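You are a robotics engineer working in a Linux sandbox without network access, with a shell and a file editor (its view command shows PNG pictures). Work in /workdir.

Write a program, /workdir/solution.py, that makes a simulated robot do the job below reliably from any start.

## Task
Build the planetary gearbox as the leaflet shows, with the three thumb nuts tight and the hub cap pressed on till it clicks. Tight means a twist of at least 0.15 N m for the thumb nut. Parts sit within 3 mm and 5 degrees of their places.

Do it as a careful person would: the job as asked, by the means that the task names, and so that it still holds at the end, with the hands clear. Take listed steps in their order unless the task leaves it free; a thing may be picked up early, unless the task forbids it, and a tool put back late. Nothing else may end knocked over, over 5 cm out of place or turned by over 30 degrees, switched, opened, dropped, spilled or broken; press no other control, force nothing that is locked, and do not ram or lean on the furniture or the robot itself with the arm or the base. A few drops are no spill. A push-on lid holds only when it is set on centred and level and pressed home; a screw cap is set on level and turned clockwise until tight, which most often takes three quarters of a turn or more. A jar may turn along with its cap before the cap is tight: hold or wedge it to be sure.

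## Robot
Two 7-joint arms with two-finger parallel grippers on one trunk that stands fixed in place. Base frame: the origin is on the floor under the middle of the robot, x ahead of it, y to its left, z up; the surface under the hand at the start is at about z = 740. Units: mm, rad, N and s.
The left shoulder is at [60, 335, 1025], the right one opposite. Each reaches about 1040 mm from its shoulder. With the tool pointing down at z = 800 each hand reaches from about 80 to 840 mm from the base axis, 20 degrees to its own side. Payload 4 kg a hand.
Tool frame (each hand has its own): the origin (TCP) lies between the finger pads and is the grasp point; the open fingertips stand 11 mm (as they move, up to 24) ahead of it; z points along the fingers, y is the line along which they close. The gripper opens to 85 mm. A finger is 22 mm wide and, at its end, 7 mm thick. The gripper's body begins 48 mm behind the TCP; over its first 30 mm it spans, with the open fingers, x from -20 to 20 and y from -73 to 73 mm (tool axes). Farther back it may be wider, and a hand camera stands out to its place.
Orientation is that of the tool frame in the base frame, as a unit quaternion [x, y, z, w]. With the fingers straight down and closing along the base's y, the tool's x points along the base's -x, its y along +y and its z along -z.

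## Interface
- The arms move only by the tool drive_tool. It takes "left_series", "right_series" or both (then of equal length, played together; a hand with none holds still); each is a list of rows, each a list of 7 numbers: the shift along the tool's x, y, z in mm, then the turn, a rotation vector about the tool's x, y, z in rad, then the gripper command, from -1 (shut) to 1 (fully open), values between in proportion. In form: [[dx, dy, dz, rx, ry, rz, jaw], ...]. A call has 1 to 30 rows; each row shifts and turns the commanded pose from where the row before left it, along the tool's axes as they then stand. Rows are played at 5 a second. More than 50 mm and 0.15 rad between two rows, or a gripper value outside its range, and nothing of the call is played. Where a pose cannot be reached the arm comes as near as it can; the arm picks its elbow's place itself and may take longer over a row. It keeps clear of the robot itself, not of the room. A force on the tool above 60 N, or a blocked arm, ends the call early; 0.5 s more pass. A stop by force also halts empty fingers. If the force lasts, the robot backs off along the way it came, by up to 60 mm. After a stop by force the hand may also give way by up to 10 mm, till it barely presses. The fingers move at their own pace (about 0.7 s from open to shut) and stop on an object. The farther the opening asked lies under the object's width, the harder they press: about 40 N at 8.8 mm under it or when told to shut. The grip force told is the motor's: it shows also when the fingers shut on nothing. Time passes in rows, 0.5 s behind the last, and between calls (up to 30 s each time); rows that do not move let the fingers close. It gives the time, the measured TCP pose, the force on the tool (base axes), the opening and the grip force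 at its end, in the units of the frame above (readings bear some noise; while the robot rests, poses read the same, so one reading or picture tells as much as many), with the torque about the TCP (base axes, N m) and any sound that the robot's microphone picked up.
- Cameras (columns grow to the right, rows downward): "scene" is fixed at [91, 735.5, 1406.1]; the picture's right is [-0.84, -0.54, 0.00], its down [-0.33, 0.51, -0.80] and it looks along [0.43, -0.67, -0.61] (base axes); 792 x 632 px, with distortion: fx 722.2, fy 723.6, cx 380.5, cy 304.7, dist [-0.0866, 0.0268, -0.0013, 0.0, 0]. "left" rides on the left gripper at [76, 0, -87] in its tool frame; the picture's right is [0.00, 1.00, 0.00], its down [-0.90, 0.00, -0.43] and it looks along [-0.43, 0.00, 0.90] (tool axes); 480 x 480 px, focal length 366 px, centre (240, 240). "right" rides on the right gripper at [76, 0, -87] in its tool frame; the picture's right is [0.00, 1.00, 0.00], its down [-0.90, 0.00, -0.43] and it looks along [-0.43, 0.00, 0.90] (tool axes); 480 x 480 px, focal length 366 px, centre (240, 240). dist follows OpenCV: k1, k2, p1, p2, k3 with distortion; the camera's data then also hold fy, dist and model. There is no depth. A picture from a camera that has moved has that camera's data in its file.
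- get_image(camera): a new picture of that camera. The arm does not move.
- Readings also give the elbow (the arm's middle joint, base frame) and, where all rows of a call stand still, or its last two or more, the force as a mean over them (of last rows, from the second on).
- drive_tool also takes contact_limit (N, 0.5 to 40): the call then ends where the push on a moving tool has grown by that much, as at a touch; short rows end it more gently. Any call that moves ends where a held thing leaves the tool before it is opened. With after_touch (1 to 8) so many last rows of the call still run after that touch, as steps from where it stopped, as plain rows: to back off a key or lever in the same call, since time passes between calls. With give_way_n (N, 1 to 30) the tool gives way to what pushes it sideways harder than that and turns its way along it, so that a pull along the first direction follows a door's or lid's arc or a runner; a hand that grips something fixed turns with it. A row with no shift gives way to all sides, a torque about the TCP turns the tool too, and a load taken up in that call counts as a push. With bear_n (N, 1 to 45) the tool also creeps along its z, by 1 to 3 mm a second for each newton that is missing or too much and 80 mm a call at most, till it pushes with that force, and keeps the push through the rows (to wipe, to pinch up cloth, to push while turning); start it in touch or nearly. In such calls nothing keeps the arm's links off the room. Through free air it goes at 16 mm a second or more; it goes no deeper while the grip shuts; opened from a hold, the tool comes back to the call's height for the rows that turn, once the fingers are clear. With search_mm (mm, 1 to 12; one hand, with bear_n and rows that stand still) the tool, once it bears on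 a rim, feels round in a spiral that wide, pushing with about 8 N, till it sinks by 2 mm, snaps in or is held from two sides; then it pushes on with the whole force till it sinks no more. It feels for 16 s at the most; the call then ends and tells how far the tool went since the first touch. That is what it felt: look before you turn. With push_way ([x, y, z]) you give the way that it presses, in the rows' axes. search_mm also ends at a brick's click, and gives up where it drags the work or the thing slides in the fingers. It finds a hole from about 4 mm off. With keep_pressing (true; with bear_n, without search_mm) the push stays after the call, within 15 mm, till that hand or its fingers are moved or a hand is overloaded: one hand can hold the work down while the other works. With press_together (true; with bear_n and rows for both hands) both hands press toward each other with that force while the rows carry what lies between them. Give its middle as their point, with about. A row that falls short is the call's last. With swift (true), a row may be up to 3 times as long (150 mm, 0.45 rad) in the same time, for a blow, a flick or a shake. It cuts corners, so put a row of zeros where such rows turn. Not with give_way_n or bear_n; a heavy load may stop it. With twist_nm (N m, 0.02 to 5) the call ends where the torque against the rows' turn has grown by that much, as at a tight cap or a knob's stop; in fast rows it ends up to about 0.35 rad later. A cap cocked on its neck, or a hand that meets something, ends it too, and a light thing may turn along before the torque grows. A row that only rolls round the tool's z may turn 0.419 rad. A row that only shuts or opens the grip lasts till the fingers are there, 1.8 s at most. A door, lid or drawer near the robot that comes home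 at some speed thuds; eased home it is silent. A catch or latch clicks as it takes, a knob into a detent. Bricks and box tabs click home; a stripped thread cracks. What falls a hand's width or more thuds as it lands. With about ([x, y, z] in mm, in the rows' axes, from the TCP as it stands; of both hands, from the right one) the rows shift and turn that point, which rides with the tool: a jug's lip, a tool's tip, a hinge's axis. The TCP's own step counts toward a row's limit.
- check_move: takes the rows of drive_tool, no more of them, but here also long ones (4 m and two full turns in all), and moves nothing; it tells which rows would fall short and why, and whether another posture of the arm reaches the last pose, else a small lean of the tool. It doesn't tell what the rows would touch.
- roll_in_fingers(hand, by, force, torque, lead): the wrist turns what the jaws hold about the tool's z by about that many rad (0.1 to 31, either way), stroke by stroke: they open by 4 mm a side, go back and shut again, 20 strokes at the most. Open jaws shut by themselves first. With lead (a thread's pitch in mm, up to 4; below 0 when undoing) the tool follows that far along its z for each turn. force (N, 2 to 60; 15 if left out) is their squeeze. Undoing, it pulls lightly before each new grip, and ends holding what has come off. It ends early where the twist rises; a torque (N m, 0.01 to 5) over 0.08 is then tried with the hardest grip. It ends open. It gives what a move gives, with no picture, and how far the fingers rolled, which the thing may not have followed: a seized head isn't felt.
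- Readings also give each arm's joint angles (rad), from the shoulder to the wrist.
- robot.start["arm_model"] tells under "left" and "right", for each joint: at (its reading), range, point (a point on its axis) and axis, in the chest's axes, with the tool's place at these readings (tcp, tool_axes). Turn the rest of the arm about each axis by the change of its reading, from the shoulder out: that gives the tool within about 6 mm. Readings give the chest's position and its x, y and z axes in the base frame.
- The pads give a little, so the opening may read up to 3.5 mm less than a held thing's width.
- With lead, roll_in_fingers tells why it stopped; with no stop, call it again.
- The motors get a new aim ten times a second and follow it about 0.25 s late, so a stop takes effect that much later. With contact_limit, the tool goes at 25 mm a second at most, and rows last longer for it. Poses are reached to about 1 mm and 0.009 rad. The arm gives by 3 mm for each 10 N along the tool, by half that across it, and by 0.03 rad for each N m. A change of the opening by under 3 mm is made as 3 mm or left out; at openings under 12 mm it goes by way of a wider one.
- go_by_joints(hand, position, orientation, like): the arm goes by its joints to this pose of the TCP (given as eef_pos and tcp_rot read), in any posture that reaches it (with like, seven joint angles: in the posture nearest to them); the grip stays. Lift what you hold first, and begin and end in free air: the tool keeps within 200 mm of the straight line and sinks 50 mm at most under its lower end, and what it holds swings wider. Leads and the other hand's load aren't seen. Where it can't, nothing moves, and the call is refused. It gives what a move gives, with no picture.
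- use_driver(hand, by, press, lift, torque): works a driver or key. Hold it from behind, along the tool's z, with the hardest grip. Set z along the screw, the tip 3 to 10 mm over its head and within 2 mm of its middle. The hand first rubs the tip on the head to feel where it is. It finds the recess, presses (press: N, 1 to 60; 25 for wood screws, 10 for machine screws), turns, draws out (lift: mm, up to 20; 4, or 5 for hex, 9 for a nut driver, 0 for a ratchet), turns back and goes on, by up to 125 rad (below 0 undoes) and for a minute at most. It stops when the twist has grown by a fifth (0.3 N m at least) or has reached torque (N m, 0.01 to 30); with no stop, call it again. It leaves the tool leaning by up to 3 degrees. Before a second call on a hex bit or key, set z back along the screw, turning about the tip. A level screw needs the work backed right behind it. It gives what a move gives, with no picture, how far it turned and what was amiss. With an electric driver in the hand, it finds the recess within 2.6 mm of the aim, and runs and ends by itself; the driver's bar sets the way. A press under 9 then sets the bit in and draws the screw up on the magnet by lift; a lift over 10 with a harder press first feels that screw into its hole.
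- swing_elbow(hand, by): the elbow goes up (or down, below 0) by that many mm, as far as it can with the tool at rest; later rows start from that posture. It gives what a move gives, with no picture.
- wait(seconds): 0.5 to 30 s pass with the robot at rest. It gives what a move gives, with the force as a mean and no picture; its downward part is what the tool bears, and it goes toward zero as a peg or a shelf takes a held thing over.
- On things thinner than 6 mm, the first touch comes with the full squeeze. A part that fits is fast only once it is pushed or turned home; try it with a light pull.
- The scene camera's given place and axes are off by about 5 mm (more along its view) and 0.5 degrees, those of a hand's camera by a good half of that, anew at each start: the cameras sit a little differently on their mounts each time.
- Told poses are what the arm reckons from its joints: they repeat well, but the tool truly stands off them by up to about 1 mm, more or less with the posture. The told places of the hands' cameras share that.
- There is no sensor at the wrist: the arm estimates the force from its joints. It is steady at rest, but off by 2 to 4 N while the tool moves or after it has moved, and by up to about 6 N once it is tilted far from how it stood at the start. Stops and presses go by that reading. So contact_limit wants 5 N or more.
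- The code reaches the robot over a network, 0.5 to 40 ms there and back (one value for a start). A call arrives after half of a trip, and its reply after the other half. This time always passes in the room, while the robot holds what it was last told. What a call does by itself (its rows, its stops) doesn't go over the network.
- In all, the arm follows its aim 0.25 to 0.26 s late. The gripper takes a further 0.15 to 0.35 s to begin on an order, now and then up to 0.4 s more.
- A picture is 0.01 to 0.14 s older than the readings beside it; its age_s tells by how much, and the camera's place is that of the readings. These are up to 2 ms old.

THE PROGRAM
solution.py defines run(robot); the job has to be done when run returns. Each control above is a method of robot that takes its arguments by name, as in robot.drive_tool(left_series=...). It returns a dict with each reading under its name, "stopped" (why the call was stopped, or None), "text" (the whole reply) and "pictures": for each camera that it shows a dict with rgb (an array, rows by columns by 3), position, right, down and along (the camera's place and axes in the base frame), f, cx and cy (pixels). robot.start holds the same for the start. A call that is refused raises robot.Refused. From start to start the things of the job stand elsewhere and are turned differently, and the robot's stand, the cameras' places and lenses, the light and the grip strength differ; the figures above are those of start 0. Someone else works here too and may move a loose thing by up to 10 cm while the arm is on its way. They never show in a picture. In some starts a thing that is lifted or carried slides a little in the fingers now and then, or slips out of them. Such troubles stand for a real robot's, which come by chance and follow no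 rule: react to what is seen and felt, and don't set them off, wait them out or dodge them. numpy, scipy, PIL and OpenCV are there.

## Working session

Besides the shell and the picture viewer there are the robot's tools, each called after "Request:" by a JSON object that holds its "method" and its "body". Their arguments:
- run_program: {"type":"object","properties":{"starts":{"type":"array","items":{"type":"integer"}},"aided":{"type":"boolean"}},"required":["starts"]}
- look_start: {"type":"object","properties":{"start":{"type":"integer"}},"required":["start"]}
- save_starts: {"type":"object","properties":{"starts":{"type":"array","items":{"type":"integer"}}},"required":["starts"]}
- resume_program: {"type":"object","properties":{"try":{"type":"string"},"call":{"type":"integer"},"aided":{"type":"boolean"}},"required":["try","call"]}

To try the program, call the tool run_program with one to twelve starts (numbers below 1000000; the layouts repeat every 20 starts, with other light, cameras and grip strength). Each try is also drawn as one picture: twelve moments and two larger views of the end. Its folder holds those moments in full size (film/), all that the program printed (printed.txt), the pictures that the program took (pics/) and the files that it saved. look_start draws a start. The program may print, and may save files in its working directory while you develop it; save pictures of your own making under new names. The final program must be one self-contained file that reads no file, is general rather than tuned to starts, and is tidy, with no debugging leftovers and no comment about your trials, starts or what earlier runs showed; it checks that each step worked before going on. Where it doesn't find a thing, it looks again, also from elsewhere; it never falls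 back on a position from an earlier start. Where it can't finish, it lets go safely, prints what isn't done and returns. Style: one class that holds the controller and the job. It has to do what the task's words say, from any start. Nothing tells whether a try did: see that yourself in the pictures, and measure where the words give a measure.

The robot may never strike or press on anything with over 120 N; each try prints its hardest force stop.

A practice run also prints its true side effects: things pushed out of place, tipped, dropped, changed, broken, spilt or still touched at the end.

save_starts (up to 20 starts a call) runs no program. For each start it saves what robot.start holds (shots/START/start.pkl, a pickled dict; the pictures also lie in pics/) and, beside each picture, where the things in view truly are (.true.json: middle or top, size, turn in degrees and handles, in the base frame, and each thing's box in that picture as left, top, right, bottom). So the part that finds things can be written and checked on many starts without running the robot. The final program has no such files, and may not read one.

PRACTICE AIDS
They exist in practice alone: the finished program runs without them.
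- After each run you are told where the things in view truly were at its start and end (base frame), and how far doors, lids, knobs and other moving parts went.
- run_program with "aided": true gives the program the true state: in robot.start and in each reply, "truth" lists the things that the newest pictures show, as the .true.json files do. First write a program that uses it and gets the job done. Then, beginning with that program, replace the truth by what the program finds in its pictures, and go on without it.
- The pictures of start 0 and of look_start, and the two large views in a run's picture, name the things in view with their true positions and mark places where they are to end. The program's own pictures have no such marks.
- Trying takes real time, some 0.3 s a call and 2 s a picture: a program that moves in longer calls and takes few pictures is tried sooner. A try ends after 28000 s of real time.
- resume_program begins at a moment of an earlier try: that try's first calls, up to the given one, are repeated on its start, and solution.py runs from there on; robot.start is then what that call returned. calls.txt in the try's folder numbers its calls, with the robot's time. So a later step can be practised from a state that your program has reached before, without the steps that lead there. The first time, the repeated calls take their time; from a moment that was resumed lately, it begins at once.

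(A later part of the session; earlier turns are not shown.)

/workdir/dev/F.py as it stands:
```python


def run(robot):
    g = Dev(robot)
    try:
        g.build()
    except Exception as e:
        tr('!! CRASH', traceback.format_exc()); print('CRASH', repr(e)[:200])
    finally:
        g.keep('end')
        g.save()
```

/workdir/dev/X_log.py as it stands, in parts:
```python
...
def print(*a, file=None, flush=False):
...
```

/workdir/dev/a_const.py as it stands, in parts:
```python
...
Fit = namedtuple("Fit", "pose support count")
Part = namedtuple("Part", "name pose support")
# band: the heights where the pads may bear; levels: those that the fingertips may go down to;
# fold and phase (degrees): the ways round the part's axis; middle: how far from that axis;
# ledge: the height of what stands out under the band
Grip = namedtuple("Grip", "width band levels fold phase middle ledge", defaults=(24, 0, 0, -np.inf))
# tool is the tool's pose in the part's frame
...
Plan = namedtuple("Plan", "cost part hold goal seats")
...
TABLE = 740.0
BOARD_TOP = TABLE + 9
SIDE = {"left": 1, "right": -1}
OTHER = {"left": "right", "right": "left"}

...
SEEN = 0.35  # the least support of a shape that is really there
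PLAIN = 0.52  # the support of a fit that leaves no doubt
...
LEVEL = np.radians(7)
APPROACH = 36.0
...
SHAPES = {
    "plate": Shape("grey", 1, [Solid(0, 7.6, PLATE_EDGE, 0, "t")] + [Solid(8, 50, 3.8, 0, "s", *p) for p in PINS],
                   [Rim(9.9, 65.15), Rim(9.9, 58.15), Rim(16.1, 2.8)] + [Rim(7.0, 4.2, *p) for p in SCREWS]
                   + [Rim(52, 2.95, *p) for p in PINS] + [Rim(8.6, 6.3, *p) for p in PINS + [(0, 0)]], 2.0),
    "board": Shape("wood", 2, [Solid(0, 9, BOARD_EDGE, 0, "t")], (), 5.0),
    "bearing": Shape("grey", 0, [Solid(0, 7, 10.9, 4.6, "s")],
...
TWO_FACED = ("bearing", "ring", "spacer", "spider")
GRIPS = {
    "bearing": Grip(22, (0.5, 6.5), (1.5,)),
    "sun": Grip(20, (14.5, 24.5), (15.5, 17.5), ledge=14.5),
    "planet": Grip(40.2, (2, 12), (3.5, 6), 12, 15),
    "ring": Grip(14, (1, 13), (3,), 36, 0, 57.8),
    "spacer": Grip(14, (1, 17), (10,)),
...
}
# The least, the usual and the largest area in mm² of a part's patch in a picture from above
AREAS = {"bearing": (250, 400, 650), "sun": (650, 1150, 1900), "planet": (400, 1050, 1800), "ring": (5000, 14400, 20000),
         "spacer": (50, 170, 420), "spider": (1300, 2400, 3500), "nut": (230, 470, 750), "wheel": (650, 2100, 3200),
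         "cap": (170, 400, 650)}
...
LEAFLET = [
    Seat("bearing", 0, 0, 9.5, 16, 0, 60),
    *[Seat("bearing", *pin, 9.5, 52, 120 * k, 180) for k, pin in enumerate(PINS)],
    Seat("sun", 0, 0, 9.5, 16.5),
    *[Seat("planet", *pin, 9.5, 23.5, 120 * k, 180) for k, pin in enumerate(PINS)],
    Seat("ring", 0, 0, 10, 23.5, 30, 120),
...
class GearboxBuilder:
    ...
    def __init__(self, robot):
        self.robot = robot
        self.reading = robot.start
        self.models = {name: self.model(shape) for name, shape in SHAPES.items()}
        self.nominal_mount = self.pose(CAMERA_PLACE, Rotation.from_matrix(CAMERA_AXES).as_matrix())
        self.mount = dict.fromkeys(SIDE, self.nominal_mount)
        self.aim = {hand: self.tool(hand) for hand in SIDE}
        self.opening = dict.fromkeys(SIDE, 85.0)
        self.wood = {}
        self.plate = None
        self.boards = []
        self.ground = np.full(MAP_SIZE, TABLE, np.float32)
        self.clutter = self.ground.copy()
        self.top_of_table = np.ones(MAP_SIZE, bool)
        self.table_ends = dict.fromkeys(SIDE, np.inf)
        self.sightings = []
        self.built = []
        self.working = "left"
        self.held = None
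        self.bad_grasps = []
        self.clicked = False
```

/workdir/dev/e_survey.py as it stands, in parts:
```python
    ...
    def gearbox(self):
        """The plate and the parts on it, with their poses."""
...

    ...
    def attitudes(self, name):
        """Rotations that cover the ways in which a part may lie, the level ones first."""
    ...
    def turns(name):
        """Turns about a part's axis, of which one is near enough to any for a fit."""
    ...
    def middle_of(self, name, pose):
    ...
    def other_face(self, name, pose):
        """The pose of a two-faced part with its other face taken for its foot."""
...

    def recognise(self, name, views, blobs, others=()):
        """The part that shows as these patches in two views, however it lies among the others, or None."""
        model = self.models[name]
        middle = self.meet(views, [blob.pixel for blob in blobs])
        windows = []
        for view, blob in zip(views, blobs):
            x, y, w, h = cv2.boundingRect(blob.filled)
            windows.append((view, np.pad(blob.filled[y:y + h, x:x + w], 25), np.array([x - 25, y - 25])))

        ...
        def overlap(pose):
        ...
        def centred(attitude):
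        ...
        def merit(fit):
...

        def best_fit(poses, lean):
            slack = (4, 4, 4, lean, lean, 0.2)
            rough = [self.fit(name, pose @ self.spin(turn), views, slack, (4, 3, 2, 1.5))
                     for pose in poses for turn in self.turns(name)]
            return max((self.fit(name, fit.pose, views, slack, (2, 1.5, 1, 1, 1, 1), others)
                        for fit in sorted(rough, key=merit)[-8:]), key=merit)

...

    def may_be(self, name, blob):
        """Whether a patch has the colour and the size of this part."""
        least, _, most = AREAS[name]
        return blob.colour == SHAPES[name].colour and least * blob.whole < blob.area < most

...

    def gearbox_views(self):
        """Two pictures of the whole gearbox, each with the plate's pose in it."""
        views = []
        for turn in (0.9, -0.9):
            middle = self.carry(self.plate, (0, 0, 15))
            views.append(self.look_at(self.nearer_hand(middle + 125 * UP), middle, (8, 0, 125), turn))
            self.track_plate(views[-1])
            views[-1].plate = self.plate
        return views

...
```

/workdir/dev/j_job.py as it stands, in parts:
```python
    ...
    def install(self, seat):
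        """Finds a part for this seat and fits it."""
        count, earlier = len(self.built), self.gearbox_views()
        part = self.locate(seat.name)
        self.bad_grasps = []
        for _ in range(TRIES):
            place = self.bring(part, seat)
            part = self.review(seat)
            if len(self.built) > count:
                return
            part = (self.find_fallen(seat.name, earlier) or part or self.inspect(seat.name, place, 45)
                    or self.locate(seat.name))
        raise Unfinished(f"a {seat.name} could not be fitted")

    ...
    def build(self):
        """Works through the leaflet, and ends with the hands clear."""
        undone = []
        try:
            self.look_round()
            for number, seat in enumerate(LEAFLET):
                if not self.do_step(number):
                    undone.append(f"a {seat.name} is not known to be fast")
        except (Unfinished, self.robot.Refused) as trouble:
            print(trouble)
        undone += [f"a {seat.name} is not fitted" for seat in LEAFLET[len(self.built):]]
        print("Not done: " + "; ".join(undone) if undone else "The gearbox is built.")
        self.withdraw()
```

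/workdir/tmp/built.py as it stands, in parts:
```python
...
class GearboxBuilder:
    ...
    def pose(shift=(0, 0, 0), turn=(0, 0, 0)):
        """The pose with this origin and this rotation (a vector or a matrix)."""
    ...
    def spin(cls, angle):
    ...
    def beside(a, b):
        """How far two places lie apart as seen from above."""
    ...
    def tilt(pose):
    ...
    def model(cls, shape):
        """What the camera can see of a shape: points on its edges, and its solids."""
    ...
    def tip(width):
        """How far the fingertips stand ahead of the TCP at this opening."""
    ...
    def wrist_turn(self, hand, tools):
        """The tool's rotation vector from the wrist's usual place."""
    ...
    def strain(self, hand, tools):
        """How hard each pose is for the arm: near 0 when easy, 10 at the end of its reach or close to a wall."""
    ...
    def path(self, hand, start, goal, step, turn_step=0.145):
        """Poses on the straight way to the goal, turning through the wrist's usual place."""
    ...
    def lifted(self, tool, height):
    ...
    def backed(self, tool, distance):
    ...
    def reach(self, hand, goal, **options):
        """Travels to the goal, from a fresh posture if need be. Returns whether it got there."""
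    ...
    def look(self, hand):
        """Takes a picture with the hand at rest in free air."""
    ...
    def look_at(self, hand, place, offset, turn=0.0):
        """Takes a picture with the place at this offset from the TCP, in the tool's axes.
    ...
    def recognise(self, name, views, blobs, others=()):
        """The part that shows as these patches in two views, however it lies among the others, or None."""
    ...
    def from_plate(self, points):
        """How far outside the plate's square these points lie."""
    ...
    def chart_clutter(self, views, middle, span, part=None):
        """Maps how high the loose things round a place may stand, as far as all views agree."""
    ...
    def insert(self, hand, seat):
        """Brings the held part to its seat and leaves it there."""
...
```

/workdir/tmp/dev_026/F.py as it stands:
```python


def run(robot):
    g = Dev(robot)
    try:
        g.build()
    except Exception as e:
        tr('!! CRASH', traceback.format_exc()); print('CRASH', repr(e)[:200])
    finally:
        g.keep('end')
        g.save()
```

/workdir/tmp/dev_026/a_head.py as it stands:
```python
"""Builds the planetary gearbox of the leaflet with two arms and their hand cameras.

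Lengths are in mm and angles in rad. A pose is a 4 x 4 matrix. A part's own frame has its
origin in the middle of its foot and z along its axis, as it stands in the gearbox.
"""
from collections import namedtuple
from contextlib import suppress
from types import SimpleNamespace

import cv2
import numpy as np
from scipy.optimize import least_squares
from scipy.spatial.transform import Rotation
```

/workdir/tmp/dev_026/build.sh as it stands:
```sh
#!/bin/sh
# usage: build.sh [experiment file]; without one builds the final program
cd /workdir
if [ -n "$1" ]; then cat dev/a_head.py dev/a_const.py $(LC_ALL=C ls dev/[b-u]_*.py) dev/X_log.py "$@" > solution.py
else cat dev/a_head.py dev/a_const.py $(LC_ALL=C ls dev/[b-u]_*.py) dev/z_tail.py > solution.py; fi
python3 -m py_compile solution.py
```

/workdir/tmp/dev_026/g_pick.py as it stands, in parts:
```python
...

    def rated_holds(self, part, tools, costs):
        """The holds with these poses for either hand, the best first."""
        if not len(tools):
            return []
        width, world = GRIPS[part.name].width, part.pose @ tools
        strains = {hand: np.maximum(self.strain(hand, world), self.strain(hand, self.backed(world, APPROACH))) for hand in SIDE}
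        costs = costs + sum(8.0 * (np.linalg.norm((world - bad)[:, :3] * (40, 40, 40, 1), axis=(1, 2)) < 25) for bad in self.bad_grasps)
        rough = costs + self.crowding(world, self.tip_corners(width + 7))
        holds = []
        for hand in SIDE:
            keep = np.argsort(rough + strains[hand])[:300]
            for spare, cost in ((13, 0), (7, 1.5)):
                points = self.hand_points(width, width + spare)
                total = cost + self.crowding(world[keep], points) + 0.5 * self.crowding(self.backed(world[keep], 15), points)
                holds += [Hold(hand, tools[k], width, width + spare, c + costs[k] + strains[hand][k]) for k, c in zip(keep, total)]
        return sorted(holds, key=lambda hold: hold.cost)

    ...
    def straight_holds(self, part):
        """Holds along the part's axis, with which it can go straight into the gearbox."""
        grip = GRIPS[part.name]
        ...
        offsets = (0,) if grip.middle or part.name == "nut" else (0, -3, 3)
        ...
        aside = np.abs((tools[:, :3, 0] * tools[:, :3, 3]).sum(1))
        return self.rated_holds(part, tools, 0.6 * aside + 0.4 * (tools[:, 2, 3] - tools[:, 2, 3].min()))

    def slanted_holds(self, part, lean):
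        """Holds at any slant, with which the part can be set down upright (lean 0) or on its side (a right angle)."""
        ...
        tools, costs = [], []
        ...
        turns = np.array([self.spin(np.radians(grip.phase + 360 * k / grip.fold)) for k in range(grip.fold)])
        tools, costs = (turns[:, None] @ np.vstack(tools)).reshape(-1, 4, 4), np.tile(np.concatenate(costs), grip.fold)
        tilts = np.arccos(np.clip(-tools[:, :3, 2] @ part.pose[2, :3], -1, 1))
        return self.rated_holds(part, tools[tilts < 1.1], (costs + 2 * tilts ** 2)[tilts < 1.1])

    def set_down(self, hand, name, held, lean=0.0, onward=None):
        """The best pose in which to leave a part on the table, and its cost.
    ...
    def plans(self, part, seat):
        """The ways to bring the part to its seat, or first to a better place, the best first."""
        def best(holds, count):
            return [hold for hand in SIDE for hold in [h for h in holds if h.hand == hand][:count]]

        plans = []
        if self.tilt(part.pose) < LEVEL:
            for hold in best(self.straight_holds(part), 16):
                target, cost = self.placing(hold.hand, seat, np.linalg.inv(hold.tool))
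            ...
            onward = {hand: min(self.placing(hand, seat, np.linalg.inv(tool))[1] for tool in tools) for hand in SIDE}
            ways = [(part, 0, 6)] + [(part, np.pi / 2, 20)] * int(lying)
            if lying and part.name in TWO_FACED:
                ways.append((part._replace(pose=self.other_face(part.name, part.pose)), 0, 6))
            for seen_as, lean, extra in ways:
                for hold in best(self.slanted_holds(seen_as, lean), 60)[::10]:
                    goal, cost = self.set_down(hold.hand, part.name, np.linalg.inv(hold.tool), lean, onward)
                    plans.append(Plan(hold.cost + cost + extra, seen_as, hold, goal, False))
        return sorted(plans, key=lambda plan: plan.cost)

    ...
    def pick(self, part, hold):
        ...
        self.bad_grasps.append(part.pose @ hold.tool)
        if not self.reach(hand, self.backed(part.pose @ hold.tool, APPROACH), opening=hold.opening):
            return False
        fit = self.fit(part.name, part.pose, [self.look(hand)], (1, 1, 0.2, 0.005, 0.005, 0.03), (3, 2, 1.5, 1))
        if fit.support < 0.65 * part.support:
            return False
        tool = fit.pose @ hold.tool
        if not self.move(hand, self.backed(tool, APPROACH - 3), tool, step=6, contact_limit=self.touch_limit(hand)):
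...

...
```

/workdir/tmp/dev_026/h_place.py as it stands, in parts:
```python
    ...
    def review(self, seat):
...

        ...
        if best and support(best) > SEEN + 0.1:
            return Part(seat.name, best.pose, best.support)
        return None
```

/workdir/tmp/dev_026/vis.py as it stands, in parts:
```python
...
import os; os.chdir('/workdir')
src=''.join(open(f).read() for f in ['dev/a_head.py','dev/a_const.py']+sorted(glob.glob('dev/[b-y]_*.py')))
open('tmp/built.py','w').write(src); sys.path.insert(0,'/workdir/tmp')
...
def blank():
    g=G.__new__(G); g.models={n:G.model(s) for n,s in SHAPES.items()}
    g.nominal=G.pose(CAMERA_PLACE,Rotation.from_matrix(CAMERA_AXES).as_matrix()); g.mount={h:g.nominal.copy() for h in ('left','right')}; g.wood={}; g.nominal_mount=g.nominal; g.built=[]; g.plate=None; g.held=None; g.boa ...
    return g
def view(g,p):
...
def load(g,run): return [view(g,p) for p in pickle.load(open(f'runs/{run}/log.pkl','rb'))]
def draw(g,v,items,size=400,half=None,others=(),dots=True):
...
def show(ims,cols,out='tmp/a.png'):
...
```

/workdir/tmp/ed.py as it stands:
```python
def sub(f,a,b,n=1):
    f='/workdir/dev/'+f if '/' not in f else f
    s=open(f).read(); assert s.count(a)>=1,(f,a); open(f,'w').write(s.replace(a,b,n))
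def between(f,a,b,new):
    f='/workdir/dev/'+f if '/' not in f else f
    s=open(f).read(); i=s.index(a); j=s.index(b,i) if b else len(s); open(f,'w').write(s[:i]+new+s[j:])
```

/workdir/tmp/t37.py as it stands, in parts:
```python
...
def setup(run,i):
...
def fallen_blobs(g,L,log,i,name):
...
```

```bash
cd /workdir; for r in runs/01[5-9]_* runs/02[0-6]_*; do [ -f $r/trace.txt ] || continue; p=$(grep -m1 find_plate $r/trace.txt | sed 's/.*find_plate v[0-9]* //; s/r\[.*//'); awk -v r=$r -v p="$p" '/^[a-z]+$/{n=$0} /left the tool/{s=$0; sub(/.*pos/,"",s); sub(/ F.*/,"",s); print r, n, "plate", p, "at", s}' $r/trace.txt; done; echo; grep -h "inspect" runs/02[4-7]*/trace.txt | grep -E "tilt 0" | awk '{print}' | python3 -c "
import sys,re,numpy as np
z=[float(re.findall(r'\[(.*?)\]',l)[1].split()[2]) for l in sys.stdin]
print(np.histogram(z,np.arange(738,762,.5)))"; ls shots | head -3; python3 -c "
import json,glob
for f in sorted(glob.glob('shots/2/pics/*scene*.true.json')):
    d=json.load(open(f))
    for t in (d if isinstance(d,list) else d.get('things',d)): print(str(t)[:200])"
```

```text
runs/016_start12  plate  at e is now the measured one'} [561.4, -3.1, 809.8] T [0.12, 0.31, -0.06]
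runs/019_start12  plate  at e is now the measured one
runs/024_start13 bearing plate [436.9   39.59 740.  ]  at e is now the measured one
runs/026_start1 nut plate [607.56  90.69 740.  ]  at e is now the measured one
runs/026_start10 bearing plate [645.19  22.75 740.  ]  at e is now the measured one
runs/026_start9 bearing plate [574.23 104.92 740.  ]  at e is now the measured one
runs/026_start9 wheel plate [574.23 104.92 740.  ]  at e is now the measured one

(array([ 0,  1,  9, 28, 30,  9,  0,  0,  0,  1,  0,  0,  0,  0,  0,  0,  0,
        0,  0,  2, 12, 27, 48, 12,  0,  0,  0,  0,  0,  0,  0,  6,  9, 20,
       35,  9,  6,  0,  0,  1,  0,  0,  0,  0,  0,  0,  0]), array([738. , 738.5, 739. , 739.5, 740. , 740.5, 741. , 741.5, 742. ,
       742.5, 743. , 743.5, 744. , 744.5, 745. , 745.5, 746. , 746.5,
       747. , 747.5, 748. , 748.5, 749. , 749.5, 750. , 750.5, 751. ,
       751.5, 752. , 752.5, 753. , 753.5, 754. , 754.5, 755. , 755.5,
       756. , 756.5, 757. , 757.5, 758. , 758.5, 759. , 759.5, 760. ,
       760.5, 761. , 761.5]))
0
1
10
{'name': 'gearbox plate', 'centre': [570.0, -104.0, 766.0], 'size': [156.0, 156.0, 52.0], 'yaw': -93.0, 'tilt': 0, 'foot_top_z': [740.0, 792.0], 'box': [318, 219, 423, 316]}
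{'name': 'ball bearing', 'centre': [405.0, 240.0, 758.0], 'size': [22.0, 22.0, 7.0], 'yaw': -90.0, 'tilt': 0, 'foot_top_z': [755.0, 762.0], 'box': [167, 393, 181, 408]}
{'name': 'ball bearing', 'centre': [405.0, 180.0, 758.0], 'size': [22.0, 22.0, 7.0], 'yaw': -90.0, 'tilt': 0, 'foot_top_z': [755.0, 762.0], 'box': [204, 386, 220, 400]}
{'name': 'ball bearing', 'centre': [405.0, 120.0, 758.0], 'size': [22.0, 22.0, 7.0], 'yaw': -90.0, 'tilt': 0, 'foot_top_z': [755.0, 762.0], 'box': [242, 378, 257, 393]}
{'name': 'ball bearing', 'centre': [405.0, 60.0, 758.0], 'size': [22.0, 22.0, 7.0], 'yaw': -90.0, 'tilt': 0, 'foot_top_z': [755.0, 762.0], 'box': [280, 371, 295, 386]}
{'name': 'planet gear', 'centre': [584.0, 231.0, 756.0], 'size': [41.0, 41.0, 14.0], 'yaw': -68.0, 'tilt': 0, 'foot_top_z': [749.0, 763.0], 'box': [156, 281, 182, 306]}
{'name': 'gear spacer', 'centre': [624.0, 308.0, 749.0], 'size': [14.0, 14.0, 18.0], 'yaw': -154.0, 'tilt': 0, 'foot_top_z': [740.0, 758.0], 'box': [117, 276, 129, 287]}
{'name': 'planet gear', 'centre': [475.0, 150.0, 756.0], 'size': [41.0, 41.0, 14.0], 'yaw': -79.0, 'tilt': 0, 'foot_top_z': [749.0, 763.0], 'box': [213, 334, 239, 360]}
{'name': 'gear spacer', 'centre': [539.0, 109.0, 758.0], 'size': [14.0, 14.0, 18.0], 'yaw': -115.0, 'tilt': 0, 'foot_top_z': [749.0, 767.0], 'box': [240, 299, 251, 311]}
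{'name': 'planet gear', 'centre': [419.0, -52.0, 747.0], 'size': [41.0, 41.0, 14.0], 'yaw': 137.0, 'tilt': 0, 'foot_top_z': [740.0, 754.0], 'box': [344, 344, 369, 371]}
{'name': 'gear spacer', 'centre': [572.0, 47.0, 758.0], 'size': [14.0, 14.0, 18.0], 'yaw': -118.0, 'tilt': 0, 'foot_top_z': [749.0, 767.0], 'box': [275, 273, 284, 285]}
{'name': 'sun gear', 'centre': [532.0, 309.0, 752.0], 'size': [41.0, 41.0, 25.0], 'yaw': 89.0, 'tilt': 0, 'foot_top_z': [740.0, 765.0], 'box': [113, 321, 140, 347]}
{'name': 'ring gear', 'centre': [529.0, -295.0, 756.0], 'size': [130.0, 130.0, 14.0], 'yaw': 164.0, 'tilt': 0, 'foot_top_z': [749.0, 763.0], 'box': [449, 228, 528, 304]}
{'name': 'spider plate', 'centre': [599.0, -457.0, 758.0], 'size': [83.0, 75.0, 8.0], 'yaw': -70.0, 'tilt': 0, 'foot_top_z': [754.0, 762.0], 'box': [557, 209, 600, 238]}
{'name': 'hand wheel', 'centre': [445.0, -543.0, 763.0], 'size': [50.0, 50.0, 47.0], 'yaw': -170.0, 'tilt': 0, 'foot_top_z': [740.0, 787.0], 'box': [634, 263, 666, 293]}
{'name': 'thumb nut', 'centre': [371.0, -264.0, 756.0], 'size': [25.0, 25.0, 14.0], 'yaw': -59.0, 'tilt': 0, 'foot_top_z': [749.0, 763.0], 'box': [485, 351, 502, 368]}
```

```bash
cd /workdir; python3 - <<'E'
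import glob,re,pickle,numpy as np
np.set_printoptions(suppress=True,precision=0,linewidth=200)
runs=sorted(glob.glob('runs/02[0-7]_*'))
for r in runs:
    try: T=open(r+'/trace.txt').read().split('\n')
    except: continue
    plate=None;name=None;drop=False;src=None
    for l in T:
        m=re.match(r'  find_plate v\d+ \[(.*?)\]',l)
        if m: plate=np.array([float(x) for x in m[1].split()])
        if re.fullmatch('[a-z]+',l): name=l
        m=re.match(r'  inspect v\d+ \[.*?\] \[(.*?)\]',l)
        if m: src=np.array([float(x) for x in m[1].split()]); drop=False
        if 'DROP' in l: drop=True
        if ('left the tool' in l or 'SLID' in l) and not drop and plate is not None:
            m=re.search(r'pos\[(.*?)\]',l)
            if m:
                p=np.array([float(x) for x in m[1].split()]); print(r,name,'from src',np.linalg.norm((p-src)[:2]).round(),'to plate',np.linalg.norm((p-plate)[:2]).round(),'z',p[2], l[l.index('stop='):][:30])
            else: print(r,name,l[:110])
print(len(runs))
E
```

```text
runs/024_start0 spacer   held v78 shift [-1.54 -0.06 -1.18] turn [-0.  -5.7 -0.3] s0.50 SLID
runs/024_start0 spacer   held v90 shift [-1.87 -0.07 -1.59] turn [-0.  -8.7 -0.4] s0.56 SLID
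runs/024_start0 nut   held v127 shift [-1.24  0.04  1.85] turn [ 0.  -1.8 -0.1] s0.67 SLID
runs/024_start13 bearing from src 1.0 to plate 488.0 z 771.4 stop=stopped in row 1 (left ha
runs/024_start13 spacer   held v99 shift [-1.47  0.16 -2.03] turn [-0.1 -6.3 -1. ] s0.50 SLID
runs/024_start13 spacer   held v105 shift [-1.84  0.02 -1.19] turn [ 0.1 -8.   0.9] s0.57 SLID
runs/024_start13 spacer   held v111 shift [3.06 0.08 3.87] turn [ 0.  15.9  0.2] s0.50 SLID
runs/024_start17 spacer   held v79 shift [-1.37 -0.12 -1.64] turn [-0.  -5.9 -0. ] s0.45 SLID
runs/024_start17 spacer   held v85 shift [-1.62 -0.14 -1.64] turn [ 0.1 -8.3  1.7] s0.56 SLID
runs/024_start17 spacer   held v94 shift [-2.19 -0.13 -1.85] turn [ 0.2 -9.6  2.3] s0.55 SLID
runs/024_start3 spacer   held v85 shift [-1.91  0.01 -1.54] turn [ 0.1 -8.9  1.4] s0.63 SLID
runs/024_start3 spacer   held v94 shift [-1.97  0.23 -1.47] turn [-0.1 -9.1 -2. ] s0.62 SLID
runs/024_start3 spider   held v99 shift [ 0.29  0.58 -1.57] turn [-1.1 -0.5  0.7] s0.39 SLID
runs/024_start8 spacer   held v89 shift [-1.37  0.29 -2.41] turn [ 0.1 -7.3  1.1] s0.56 SLID
runs/024_start8 spacer   held v106 shift [-2.03  0.12 -2.24] turn [ 0.2 -8.6  2.7] s0.51 SLID
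runs/026_start1 nut from src 10.0 to plate 168.0 z 838.5 stop=stopped in row 4 (left ha
runs/026_start10 bearing from src 403.0 to plate 38.0 z 829.0 stop=stopped in row 16 (left h
runs/026_start17 spacer   held v80 shift [-0.44 -0.06  1.41] turn [-0.  -0.5  0. ] s0.58 SLID
runs/026_start17 spacer   held v85 shift [-1.15 -0.17 -0.08] turn [0.  0.1 0.3] s0.58 SLID
runs/026_start17 spider   held v104 shift [ 0.13  0.48 -1.05] turn [-2.   0.3  0.5] s0.60 SLID
runs/026_start6 bearing   held v38 shift [-0.1   0.09 -0.65] turn [-0.1 -5.  -1.7] s0.77 SLID
runs/026_start9 bearing from src 95.0 to plate 134.0 z 829.1 stop=stopped in row 5 (left ha
runs/026_start9 sun   held v59 shift [-0.77 -0.03  5.21] turn [-0.1 -0.9  0.3] s0.49 SLID
runs/026_start9 spider   held v107 shift [-0.17  0.79 -1.72] turn [-0.6  0.4 -3.6] s0.64 SLID
runs/026_start9 nut   held v113 shift [-1.2   0.23  2.18] turn [ 0.  -1.2  3.2] s0.65 SLID
runs/026_start9 wheel from src 120.0 to plate 384.0 z 868.5 stop=stopped in row 7 (right h
runs/027_start11 bearing   held v51 shift [-0.11 -0.12 -1.  ] turn [ 0.2 -5.2  2.1] s0.80 SLID
runs/027_start2 bearing from src 1.0 to plate 281.0 z 795.4 stop=stopped in row 2 (right h
runs/027_start7 bearing from src 93.0 to plate 305.0 z 830.1 stop=stopped in row 5 (left ha
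runs/027_start7 spacer   held v164 shift [ 0.37 -0.22  1.96] turn [ 0.1  5.1 -0.9] s0.53 SLID
28
```

```bash
cd /workdir; cat tmp/sv.py | head -20; python3 - <<'E'
import sys; sys.path.insert(0,'dev')
from vis import *
sys.path.insert(0,'tmp')
from t37 import setup
g,L,log=setup('027_start2',60)
ims=[]
views=[L[59],L[60]]
for v in views:
    bl=[b for b in g.blobs(v,'grey') if g.beside(b.place,np.array([406,121,749.]))<45]
    print([(b.place.round(),round(b.area),b.whole) for b in bl])
    for b in bl: cv2.drawContours(v.rgb,cv2.findContours(b.filled,0,1)[0],-1,(0,255,0),1)
    ims.append(draw(g,v,[('bearing',g.pose((403,123,755)))],500,half=70,dots=False))
blobs=[min(g.blobs(v,'grey'),key=lambda b:g.beside(b.place,np.array([406,121,749.]))) for v in views]
fits=[]; orig=g.fit
def fit(*a,**k):
    f=orig(*a,**k)
    if len(a)>5: fits.append(f)
    return f
g.fit=fit; p=g.recognise('bearing',views,blobs)
b=max(fits,key=lambda f:(f.support-.2)*f.count**.5); print(p,b.pose[:3,3],np.degrees(g.tilt(b.pose)),b.support)
ims+=[draw(g,v,[('bearing',b.pose)],500,half=70) for v in views[:1]]
show(ims,3)
E
grep -n "inspect\|survey" runs/027_start2/trace.txt | sed -n 8,60p | cut -c1-120
```

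```text
"""sv.py size cols run:i[:u,v,half] ...  show logged views (crops)"""
__import__('sys').path.insert(0,'/workdir/dev')
from vis import *
import sys
size,cols=int(sys.argv[1]),int(sys.argv[2]); L={}; ims=[]; run=None
for a in sys.argv[3:]:
    p=a.split(':')
    if not p[0].isdigit(): run=p.pop(0)
    if run not in L: L[run]=pickle.load(open(f'runs/{run}/log.pkl','rb'))['log']
    im=cv2.imdecode(L[run][int(p[0])]['rgb'],1); u,v,h=map(float,p[1].split(',')) if len(p)>1 else (240,240,240)
    s=size/2/h; ims.append(label(cv2.warpAffine(im,np.array([[s,0,size/2-s*u],[0,s,size/2-s*v]]),(size,size),flags=cv2.INTER_CUBIC),f'{run[4:]} v{p[0]}'))
show(ims,cols,os.environ.get("O","tmp/a.png"))
[(array([403., 125., 756.]), 274, True)]
[(array([404., 123., 756.]), 204, True)]
Part(name='bearing', pose=array([[  0.83,   0.29,  -0.47, 404.86],
       [  0.23,   0.58,   0.78, 122.25],
       [  0.5 ,  -0.76,   0.42, 753.16],
       [  0.  ,   0.  ,   0.  ,   1.  ]]), support=0.49403932831827024) [404.86 122.25 753.16] 65.31403513921383 0.49403932831827024
42:  inspect v50 [406. 120. 760.] [405.19 119.96 757.9 ] tilt 0 s0.77
49:  inspect v55 [405. 120. 761.] [405.37 119.77 756.23] tilt 0 s0.70
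57:  inspect v60 [406. 121. 749.] None
58:  inspect v62 [404. 182. 756.] [405.54 180.2  756.22] tilt 0 s0.83
67:  inspect v70 [404.  60. 756.] [403.97  61.62 755.86] tilt 0 s0.73
74:  inspect v75 [527. -30. 749.] None
75:  inspect v77 [ 401. -464.  756.] None
76:  inspect v78 [ 475. -465.  756.] None
77:  survey left v82 39
78:  inspect v84 [493.  -5. 756.] [492.75  -4.23 740.24] tilt 0 s0.83
83:  inspect v89 [493.  -4. 744.] [491.07  -3.65 739.71] tilt 0 s0.76
105:  survey left v107 38
106:  survey right v111 38
107:  inspect v113 [ 401. -464.  756.] None
108:  inspect v114 [ 475. -465.  756.] None
109:  inspect v116 [ 353. -436.  756.] None
110:  inspect v118 [ 764. -406.  756.] None
111:  inspect v120 [709.  -0. 756.] None
112:  inspect v121 [543.  82. 756.] None
113:  survey left v125 36
114:  survey right v129 35
115:  inspect v131 [ 401. -464.  756.] None
116:  inspect v133 [ 351. -435.  756.] None
117:  inspect v134 [ 584. -493.  756.] None
118:  inspect v135 [542.  82. 756.] None
119:  survey left v139 36
120:  inspect v141 [714.   1. 756.] None
121:  survey right v145 36
122:  inspect v147 [ 401. -464.  756.] None
123:  inspect v149 [ 354. -434.  756.] None
124:  inspect v151 [ 767. -420.  756.] None
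125:  inspect v152 [544.  81. 756.] None
```

View /workdir/tmp/a.png

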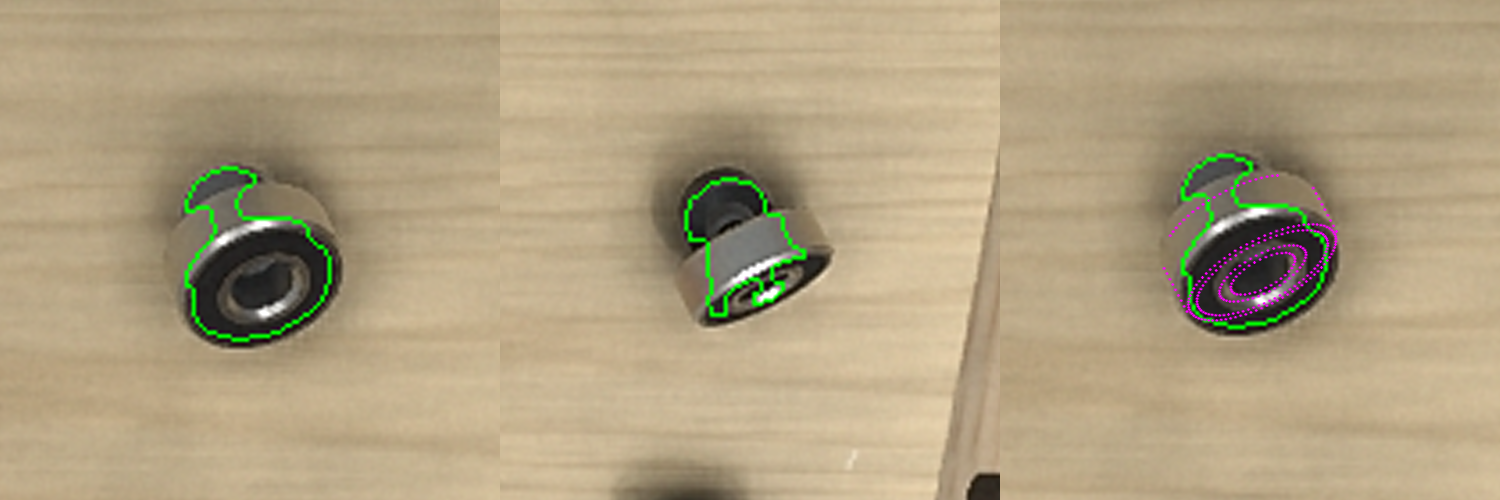

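```bash
cd /workdir; cp -r dev tmp/dev_027; cat > tmp/e1.py <<'E'
from ed import *
sub('a_const.py' if False else '/workdir/dev/a_head.py','Part = namedtuple("Part", "name pose support")','Part = namedtuple("Part", "name pose support hand")') if 'name pose support")' in open('/workdir/dev/a_head.py').read() else sub('a_const.py','Part = namedtuple("Part", "name pose support")','Part = namedtuple("Part", "name pose support hand")  # hand: whose camera has measured it')
sub('a_const.py','"bearing": (250, 400, 650)','"bearing": (120, 400, 650)')
sub('a_const.py','"spider": (1300, 2400, 3500)','"spider": (600, 2400, 3500)')
sub('a_const.py','BOARD_TOP = TABLE + 9\n','BOARD_TOP = TABLE + 9\nPEG_SHOULDER = BOARD_TOP + 5.5\n')
between('e_survey.py','        def best_fit(poses, lean):','    def may_be','''        def refit(pose, lean, reaches):
            return self.fit(name, pose, views, (4, 4, 4, lean, lean, 0.2), reaches, others)

        def best_fits(poses, lean):
            rough = [refit(pose @ self.spin(turn), lean, (4, 3, 2, 1.5)) for pose in poses for turn in self.turns(name)]
            return sorted((refit(fit.pose, lean, (2, 1.5, 1, 1, 1, 1)) for fit in sorted(rough, key=merit)[-8:]), key=merit)

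        poses = [centred(attitude) for attitude in self.attitudes(name)]
        level = [pose for pose in poses if abs(pose[2, 2]) > 0.999]
        leaning = sorted((pose for pose in poses if abs(pose[2, 2]) < 0.999), key=overlap, reverse=True)
        best = best_fits(level + [self.pose((*middle[:2], z)) for z in (TABLE, BOARD_TOP)], 1e-3)[-1]
        plain = best.support > PLAIN and best.pose[2, 2] > 0 and overlap(best.pose) > 0.68
        free = best_fits([best.pose] + leaning[:6 if plain else None], 0.2)
        for k in range(0 if plain else 120):
            start = free[-1 - k % (6 if k < 80 else 1)].pose
            jolted = self.jolt(start, self.middle_of(name, start), 1.5 + model.radius / 25, 0.2)
            free = sorted(free + [refit(jolted, 0.2, (7, 5, 3, 2, 1.5, 1, 1, 1))], key=merit)
        if abs(free[-1].pose[2, 2]) < np.cos(LEVEL) and merit(free[-1]) > 1.05 * merit(best):
            best = free[-1]
        alike = name in ("bearing", "spacer", "cap") and not others
        if best.support < SEEN + 0.08 * alike or overlap(best.pose) < (0.3 if others else 0.5):
            return None
        pose = self.other_face(name, best.pose) if name in TWO_FACED and best.pose[2, 2] < 0 else best.pose
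        for z in (TABLE, BOARD_TOP, PEG_SHOULDER):
            if self.tilt(pose) < 0.01 and abs(pose[2, 3] - z) < 2 and self.from_plate(pose[:3, 3]) > 0:
                pose = self.fit(name, self.lifted(pose, z - pose[2, 3]), views, (1, 1, 0.3, 1e-3, 1e-3, 0.1), (1.5, 1, 1)).pose
        return Part(name, pose, best.support, views[0].hand)

''')
sub('e_survey.py','    def recognise(self','''    def jolt(self, pose, middle, shift, turn):
        """The pose after a random shift and a random turn about this middle, of about these sizes."""
        return self.pose(self.random.normal(middle, shift), self.random.normal(0, turn, 3)) @ self.pose(-middle) @ pose

    def recognise(self''')
sub('a_const.py','        self.wood = {}\n','        self.random = np.random.default_rng(0)\n        self.wood = {}\n')
sub('h_place.py','Part(seat.name, best.pose, best.support)','Part(seat.name, best.pose, best.support, view.hand)')
sub('vis.py',"g.wood={};","g.wood={}; g.random=np.random.default_rng(0);")
E
PYTHONPATH=tmp python3 tmp/e1.py
cat > tmp/t38.py <<'E'
import sys; sys.path.insert(0,'dev'); sys.path.insert(0,'tmp')
from t37 import *
ims=[]
for run,i,name,how in (('027_start15',91,'sun',0),('027_start7',199,'spider',1),('027_start11',159,'spider',1),('027_start7',130,'ring',1),('027_start2',60,'bearing',0),('027_start14',211,'nut',1)):
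    g,L,log=setup(run,i)
    if how: views,blobs=fallen_blobs(g,L,log,i,name)
    else: views=[L[i-1],L[i]]; blobs=[max(g.blobs(v,SHAPES[name].colour),key=lambda b:b.area) if name=='sun' else min(g.blobs(v,'grey'),key=lambda b:g.beside(b.place,np.array([406,121,749.]))) for v in views]
    fits=[]; orig=g.fit
    def fit(*a,**k):
        f=orig(*a,**k)
        fits.append(f)
        return f
    g.fit=fit; t=time.time(); p=g.recognise(name,views,blobs,g.gearbox() if how else ())
    b=p or max(fits,key=lambda f:(f.support-.2)*f.count**.5); print(run,name,p and p.support,g.middle_of(name,b.pose),np.degrees(g.tilt(b.pose)),b.support,[round(x.area) for x in blobs],time.time()-t)
    for v,bl in zip(views,blobs):
        v.rgb=v.rgb.copy(); ims.append(draw(g,v,[(name,b.pose)],330))
show(ims,4)
E
python3 tmp/t38.py
```

```text
027_start15 sun 0.41533590306369744 [393.24  14.54 760.13] 90.42457122058202 0.41533590306369744 [939, 1020] 15.03521728515625
027_start7 spider 0.49453776672460276 [512.63 -13.4  753.48] 21.489977187003024 0.49453776672460276 [1907, 2234] 37.827858686447144
027_start11 spider 0.5231379981634523 [634.8  -64.4  777.95] 51.084543410164436 0.5231379981634523 [2532, 1690] 38.58164167404175
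027_start7 ring None [499.71  35.16 747.44] 6.302255959558219 0.22063686718237271 [14498, 15423] 14.381117343902588
027_start2 bearing 0.6279649756876202 [402.37 125.21 759.94] 47.41204035038754 0.6279649756876202 [274, 204] 3.273037910461426
027_start14 nut 0.5881028771119062 [461.18  96.2  759.81] 90.23545600136622 0.5881028771119062 [291, 293] 13.899240970611572
```

View /workdir/tmp/a.png

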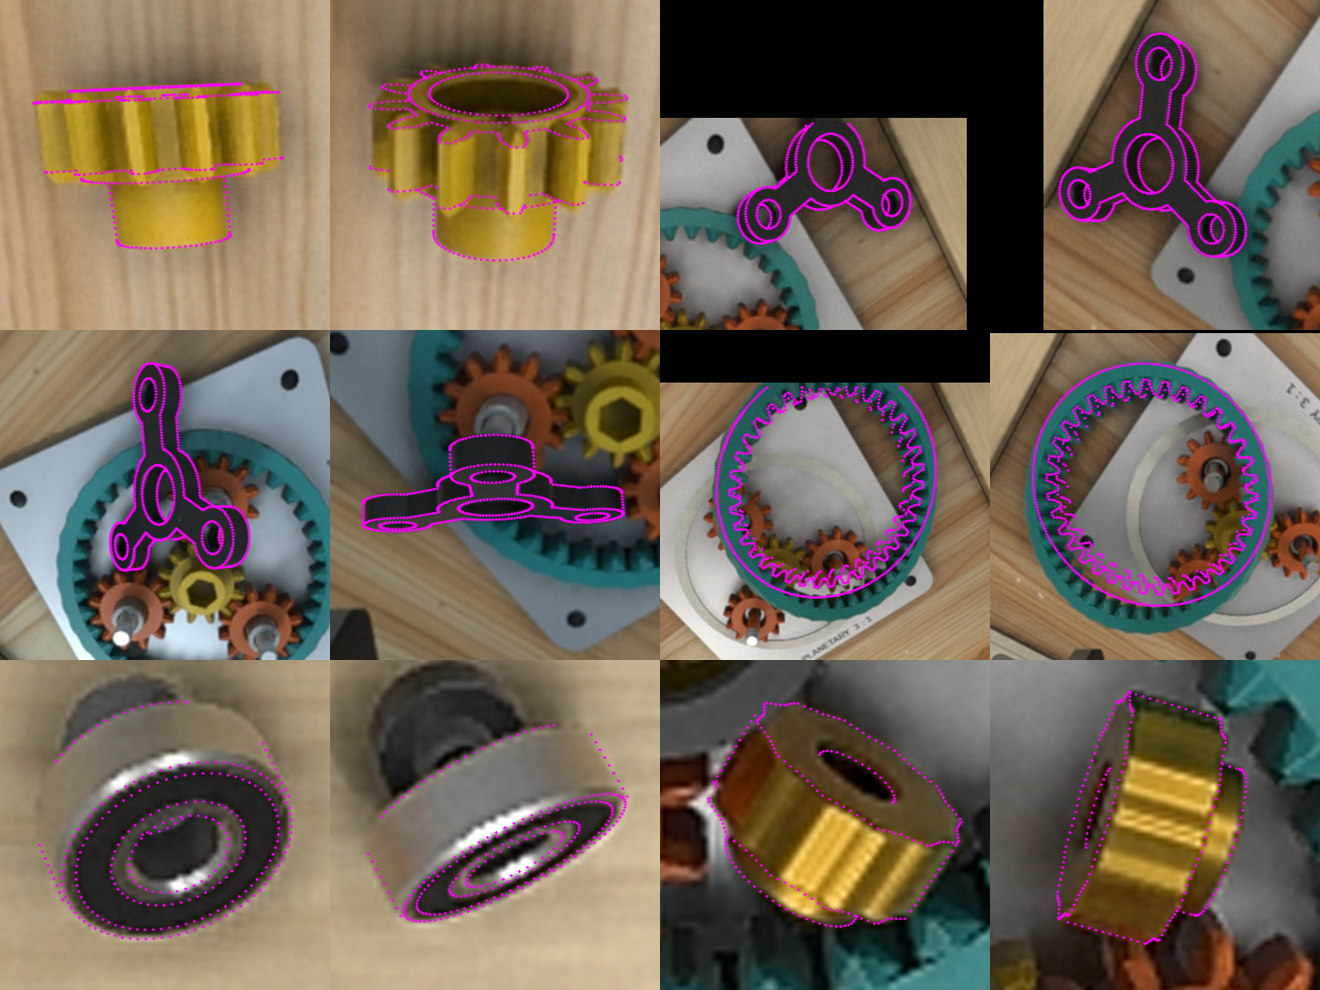

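```bash
cd /workdir; cat > tmp/e2.py <<'E'
from ed import *
# grips
sub('a_const.py','''# ledge: the height of what stands out under the band
Grip = namedtuple("Grip", "width band levels fold phase middle ledge", defaults=(24, 0, 0, -np.inf))''','''# ledge: the height of what stands out under the band
Grip = namedtuple("Grip", "width band levels fold phase middle ledge", defaults=(24, 0, 0, -np.inf))''')
sub('a_const.py','# The least, the usual','''# How far over its rim the fingertips have to reach to take a part by its two faces
FACE_BITES = {"bearing": 7, "sun": 14, "planet": 10, "spacer": 7, "spider": 12, "nut": 7.5}
# The least, the usual''')
sub('g_pick.py','''    def rated_holds(self, part, tools, costs):
        """The holds with these poses for either hand, the best first."""
        if not len(tools):
            return []
        width, world = GRIPS[part.name].width, part.pose @ tools
        strains = {hand: np.maximum(self.strain(hand, world), self.strain(hand, self.backed(world, APPROACH))) for hand in SIDE}
''','''    def rated_holds(self, part, width, tools, costs):
        """The holds with those of these poses that come from above, for either hand, the best first."""
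        tilts = np.arccos(np.clip(-tools[:, :3, 2] @ part.pose[2, :3], -1, 1))
        tools, costs = tools[tilts < 1.1], (costs + 2 * tilts ** 2)[tilts < 1.1]
        if not len(tools):
            return []
        world = part.pose @ tools
        strains = {hand: np.maximum(self.strain(hand, world), self.strain(hand, self.backed(world, APPROACH)))
                   + 0.7 * (hand != part.hand) for hand in SIDE}
''')
sub('g_pick.py','return self.rated_holds(part, tools, 0.6','return self.rated_holds(part, grip.width, tools, 0.6')
sub('g_pick.py','''        tools, costs = (turns[:, None] @ np.vstack(tools)).reshape(-1, 4, 4), np.tile(np.concatenate(costs), grip.fold)
        tilts = np.arccos(np.clip(-tools[:, :3, 2] @ part.pose[2, :3], -1, 1))
        return self.rated_holds(part, tools[tilts < 1.1], (costs + 2 * tilts ** 2)[tilts < 1.1])
''','''        tools = (turns[:, None] @ np.vstack(tools)).reshape(-1, 4, 4)
        return self.rated_holds(part, grip.width, tools, np.tile(np.concatenate(costs), grip.fold))

    def face_holds(self, part):
        """Holds by the two faces, with which a part that stands on its edge can be set down on its side."""
        if part.name not in FACE_BITES:
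            return []
        model, fold = self.models[part.name], GRIPS[part.name].fold
        back = model.radius + self.tip(model.height) - FACE_BITES[part.name]
        tools = [self.spin(2 * np.pi * k / fold) @ self.pose(model.middle + (0, back, 0), (np.pi / 2, 0, 0)) @ self.spin(flip)
                 for k in range(fold) for flip in (0, np.pi)]
        return self.rated_holds(part, model.height, np.array(tools), 0)
''')
sub('g_pick.py','''            ways = [(part, 0, 6)] + [(part, np.pi / 2, 20)] * int(lying)
            if lying and part.name in TWO_FACED:
                ways.append((part._replace(pose=self.other_face(part.name, part.pose)), 0, 6))
            for seen_as, lean, extra in ways:
                for hold in best(self.slanted_holds(seen_as, lean), 60)[::10]:
                    goal, cost = self.set_down(hold.hand, part.name, np.linalg.inv(hold.tool), lean, onward)
                    plans.append(Plan(hold.cost + cost + extra, seen_as, hold, goal, False))
''','''            ways = [(part, self.slanted_holds(part, 0), 0), (part, self.face_holds(part), np.pi / 2)]
            if lying:
                ways.append((part, self.slanted_holds(part, np.pi / 2), np.pi / 2))
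            if lying and part.name in TWO_FACED:
                flipped = part._replace(pose=self.other_face(part.name, part.pose))
                ways.append((flipped, self.slanted_holds(flipped, 0), 0))
            for seen_as, holds, lean in ways:
                for hold in best(holds, 60)[::10]:
                    goal, cost = self.set_down(hold.hand, part.name, np.linalg.inv(hold.tool), lean, onward)
                    plans.append(Plan(hold.cost + cost + (20 if lean else 6), seen_as, hold, goal, False))
''')
sub('g_pick.py','''        if not self.reach(hand, self.backed(part.pose @ hold.tool, APPROACH), opening=hold.opening):
            return False
        fit = self.fit(part.name, part.pose, [self.look(hand)], (1, 1, 0.2, 0.005, 0.005, 0.03), (3, 2, 1.5, 1))
        if fit.support < 0.65 * part.support:
            return False
''','''        views = [] if hand == part.hand else [self.look_at(hand, self.middle_of(part.name, part.pose), (55, -30, 95))]
        if not self.reach(hand, self.backed(part.pose @ hold.tool, APPROACH), opening=hold.opening):
            return False
        views.append(self.look(hand))
        slack = (1, 1, 0.2 if hand == part.hand else 0.8, 0.005, 0.005, 0.03)
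        fit = self.best(self.fit(part.name, self.pose((x, y, 0)) @ part.pose, views, slack, (3, 2, 1.5, 1), self.gearbox())
                        for x in (0, -1.5, 1.5) for y in (0, -1.5, 1.5))
        if fit.support < 0.6 * part.support:
            return False
''')
sub('e_survey.py','''    def gearbox_views(self):
        """Two pictures of the whole gearbox, each with the plate's pose in it."""
        views = []
''','''    def gearbox_views(self, name):
        """Two pictures of the gearbox with room for this part round it, each with the plate's pose in it."""
        views, radius = [], self.models[name].radius
''')
sub('e_survey.py','middle, (8, 0, 125), turn))','middle, offset, turn))')
sub('e_survey.py','''        views, radius = [], self.models[name].radius
''','''        views, radius = [], self.models[name].radius
        offset = (10 - 0.6 * radius, 0, 110 + 1.4 * radius)
''')
sub('j_job.py','self.gearbox_views()','self.gearbox_views(seat.name)')
sub('j_job.py','except (Unfinished, self.robot.Refused) as trouble:','except Exception as trouble:  # whatever it is, the hands still have to let go and withdraw')
E
PYTHONPATH=tmp python3 tmp/e2.py
cat > tmp/t39.py <<'E'
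import sys; sys.path.insert(0,'dev'); sys.path.insert(0,'tmp')
from t37 import *
for run,i,name,how in (('027_start14',211,'nut',1),('027_start11',159,'spider',1),('027_start7',199,'spider',1),('027_start2',60,'bearing',0),('027_start15',91,'sun',0)):
    g,L,log=setup(run,i)
    if how: views,blobs=fallen_blobs(g,L,log,i,name)
    else: views=[L[i-1],L[i]]; blobs=[max(g.blobs(v,SHAPES[name].colour),key=lambda b:b.area) if name=='sun' else min(g.blobs(v,'grey'),key=lambda b:g.beside(b.place,np.array([406,121,749.]))) for v in views]
    p=g.recognise(name,views,blobs,g.gearbox() if how else ())
    g.chart_clutter(views,p.pose[:3,3],90,p); g.bad_grasps=[]
    t=time.time(); P=g.plans(p,LEAFLET[len(g.built)])
    print(run,name,f'{time.time()-t:.0f}s')
    for q in P[:4]: print('  ',q.hold.hand,round(q.cost,1),round(q.hold.cost,1),q.hold.width,q.hold.opening,np.degrees(g.wrist_turn(q.hold.hand,q.part.pose@q.hold.tool)).round(),np.degrees(g.tilt(q.goal)).round(),np.degrees(g.wrist_turn(q.hold.hand,q.goal@q.hold.tool)).round())
E
python3 tmp/t39.py
```

```text
027_start14 nut 2s
   left 23.5 2.7 14.1 27.1 [  3.  -2. -68.] 90.0 [-0. -0.  0.]
   right 46.0 24.6 14.1 21.1 [-12. -18. 111.] 90.0 [-0.  0. 15.]
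   left 54.4 33.6 14.1 27.1 [ 30. -20. -66.] 90.0 [ 0. -0. -0.]
   right 79.0 57.7 14.1 21.1 [-10.   7. -68.] 90.0 [ 0. -0. 15.]
027_start11 spider 1s
   right 13.3 4.1 63.5 76.5 [  6.  14. -35.] 0.0 [51. -0. -0.]
   right 14.7 5.5 63.5 76.5 [ 12.  12. -35.] 0.0 [ 56. -15. -27.]
   right 15.4 6.2 63.5 76.5 [ 12.  12. -35.] 0.0 [ 56. -15. -27.]
   right 15.7 6.5 63.5 76.5 [  6.  14. -35.] 0.0 [51. -0. -0.]
027_start7 spider 1s
   left 20.2 11.2 63.5 70.5 [21. -6. 27.] 0.0 [ 0.  0. -0.]
   right 21.3 11.8 63.5 70.5 [21. -6. 27.] 0.0 [ 0.  0. -0.]
   left 32.0 23.0 63.5 70.5 [ 18.  16. -92.] 0.0 [0. 0. 0.]
   left 32.1 23.1 63.5 70.5 [ 18.  16. -92.] 0.0 [0. 0. 0.]
027_start2 bearing 1s
   left 12.5 4.1 22 35 [-7.  7. 40.] 0.0 [ 42. -11. -29.]
   right 13.0 6.0 22 35 [-12.  -6.  29.] 0.0 [ 34.  -4. -15.]
   right 13.3 6.3 22 35 [-12.  -6.  29.] 0.0 [ 34.  -4. -15.]
   right 13.4 6.5 22 35 [-7.  7. 40.] 0.0 [43. -0. -0.]
027_start15 sun 2s
   left 10.8 3.1 20 33 [-47.  -1.   2.] 0.0 [43. -0.  0.]
   left 11.3 3.5 20 33 [-39.  -1.   2.] 0.0 [ 50. -13. -28.]
   left 11.6 3.9 20 33 [-47.  -1.   2.] 0.0 [43. -0.  0.]
   right 11.7 4.4 20 33 [-39.  -1.   2.] 0.0 [51. -0. -0.]
```

```bash
cd /workdir; cat > tmp/e3.py <<'E'
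from ed import *
sub('g_pick.py','''        def best(holds, count):
            return [hold for hand in SIDE for hold in [h for h in holds if h.hand == hand][:count]]
''','''        def some(holds, count, every=1):
            return [hold for hand in SIDE for hold in [h for h in holds if h.hand == hand][:count * every:every]]
''')
sub('g_pick.py','best(self.straight_holds(part), 16)','some(self.straight_holds(part), 16)')
sub('g_pick.py','best(holds, 60)[::10]','some(holds, 6, 10)')
E
PYTHONPATH=tmp python3 tmp/e3.py; sh dev/build.sh dev/F.py; python3 -c "import solution"
```

```text
(no output)
```

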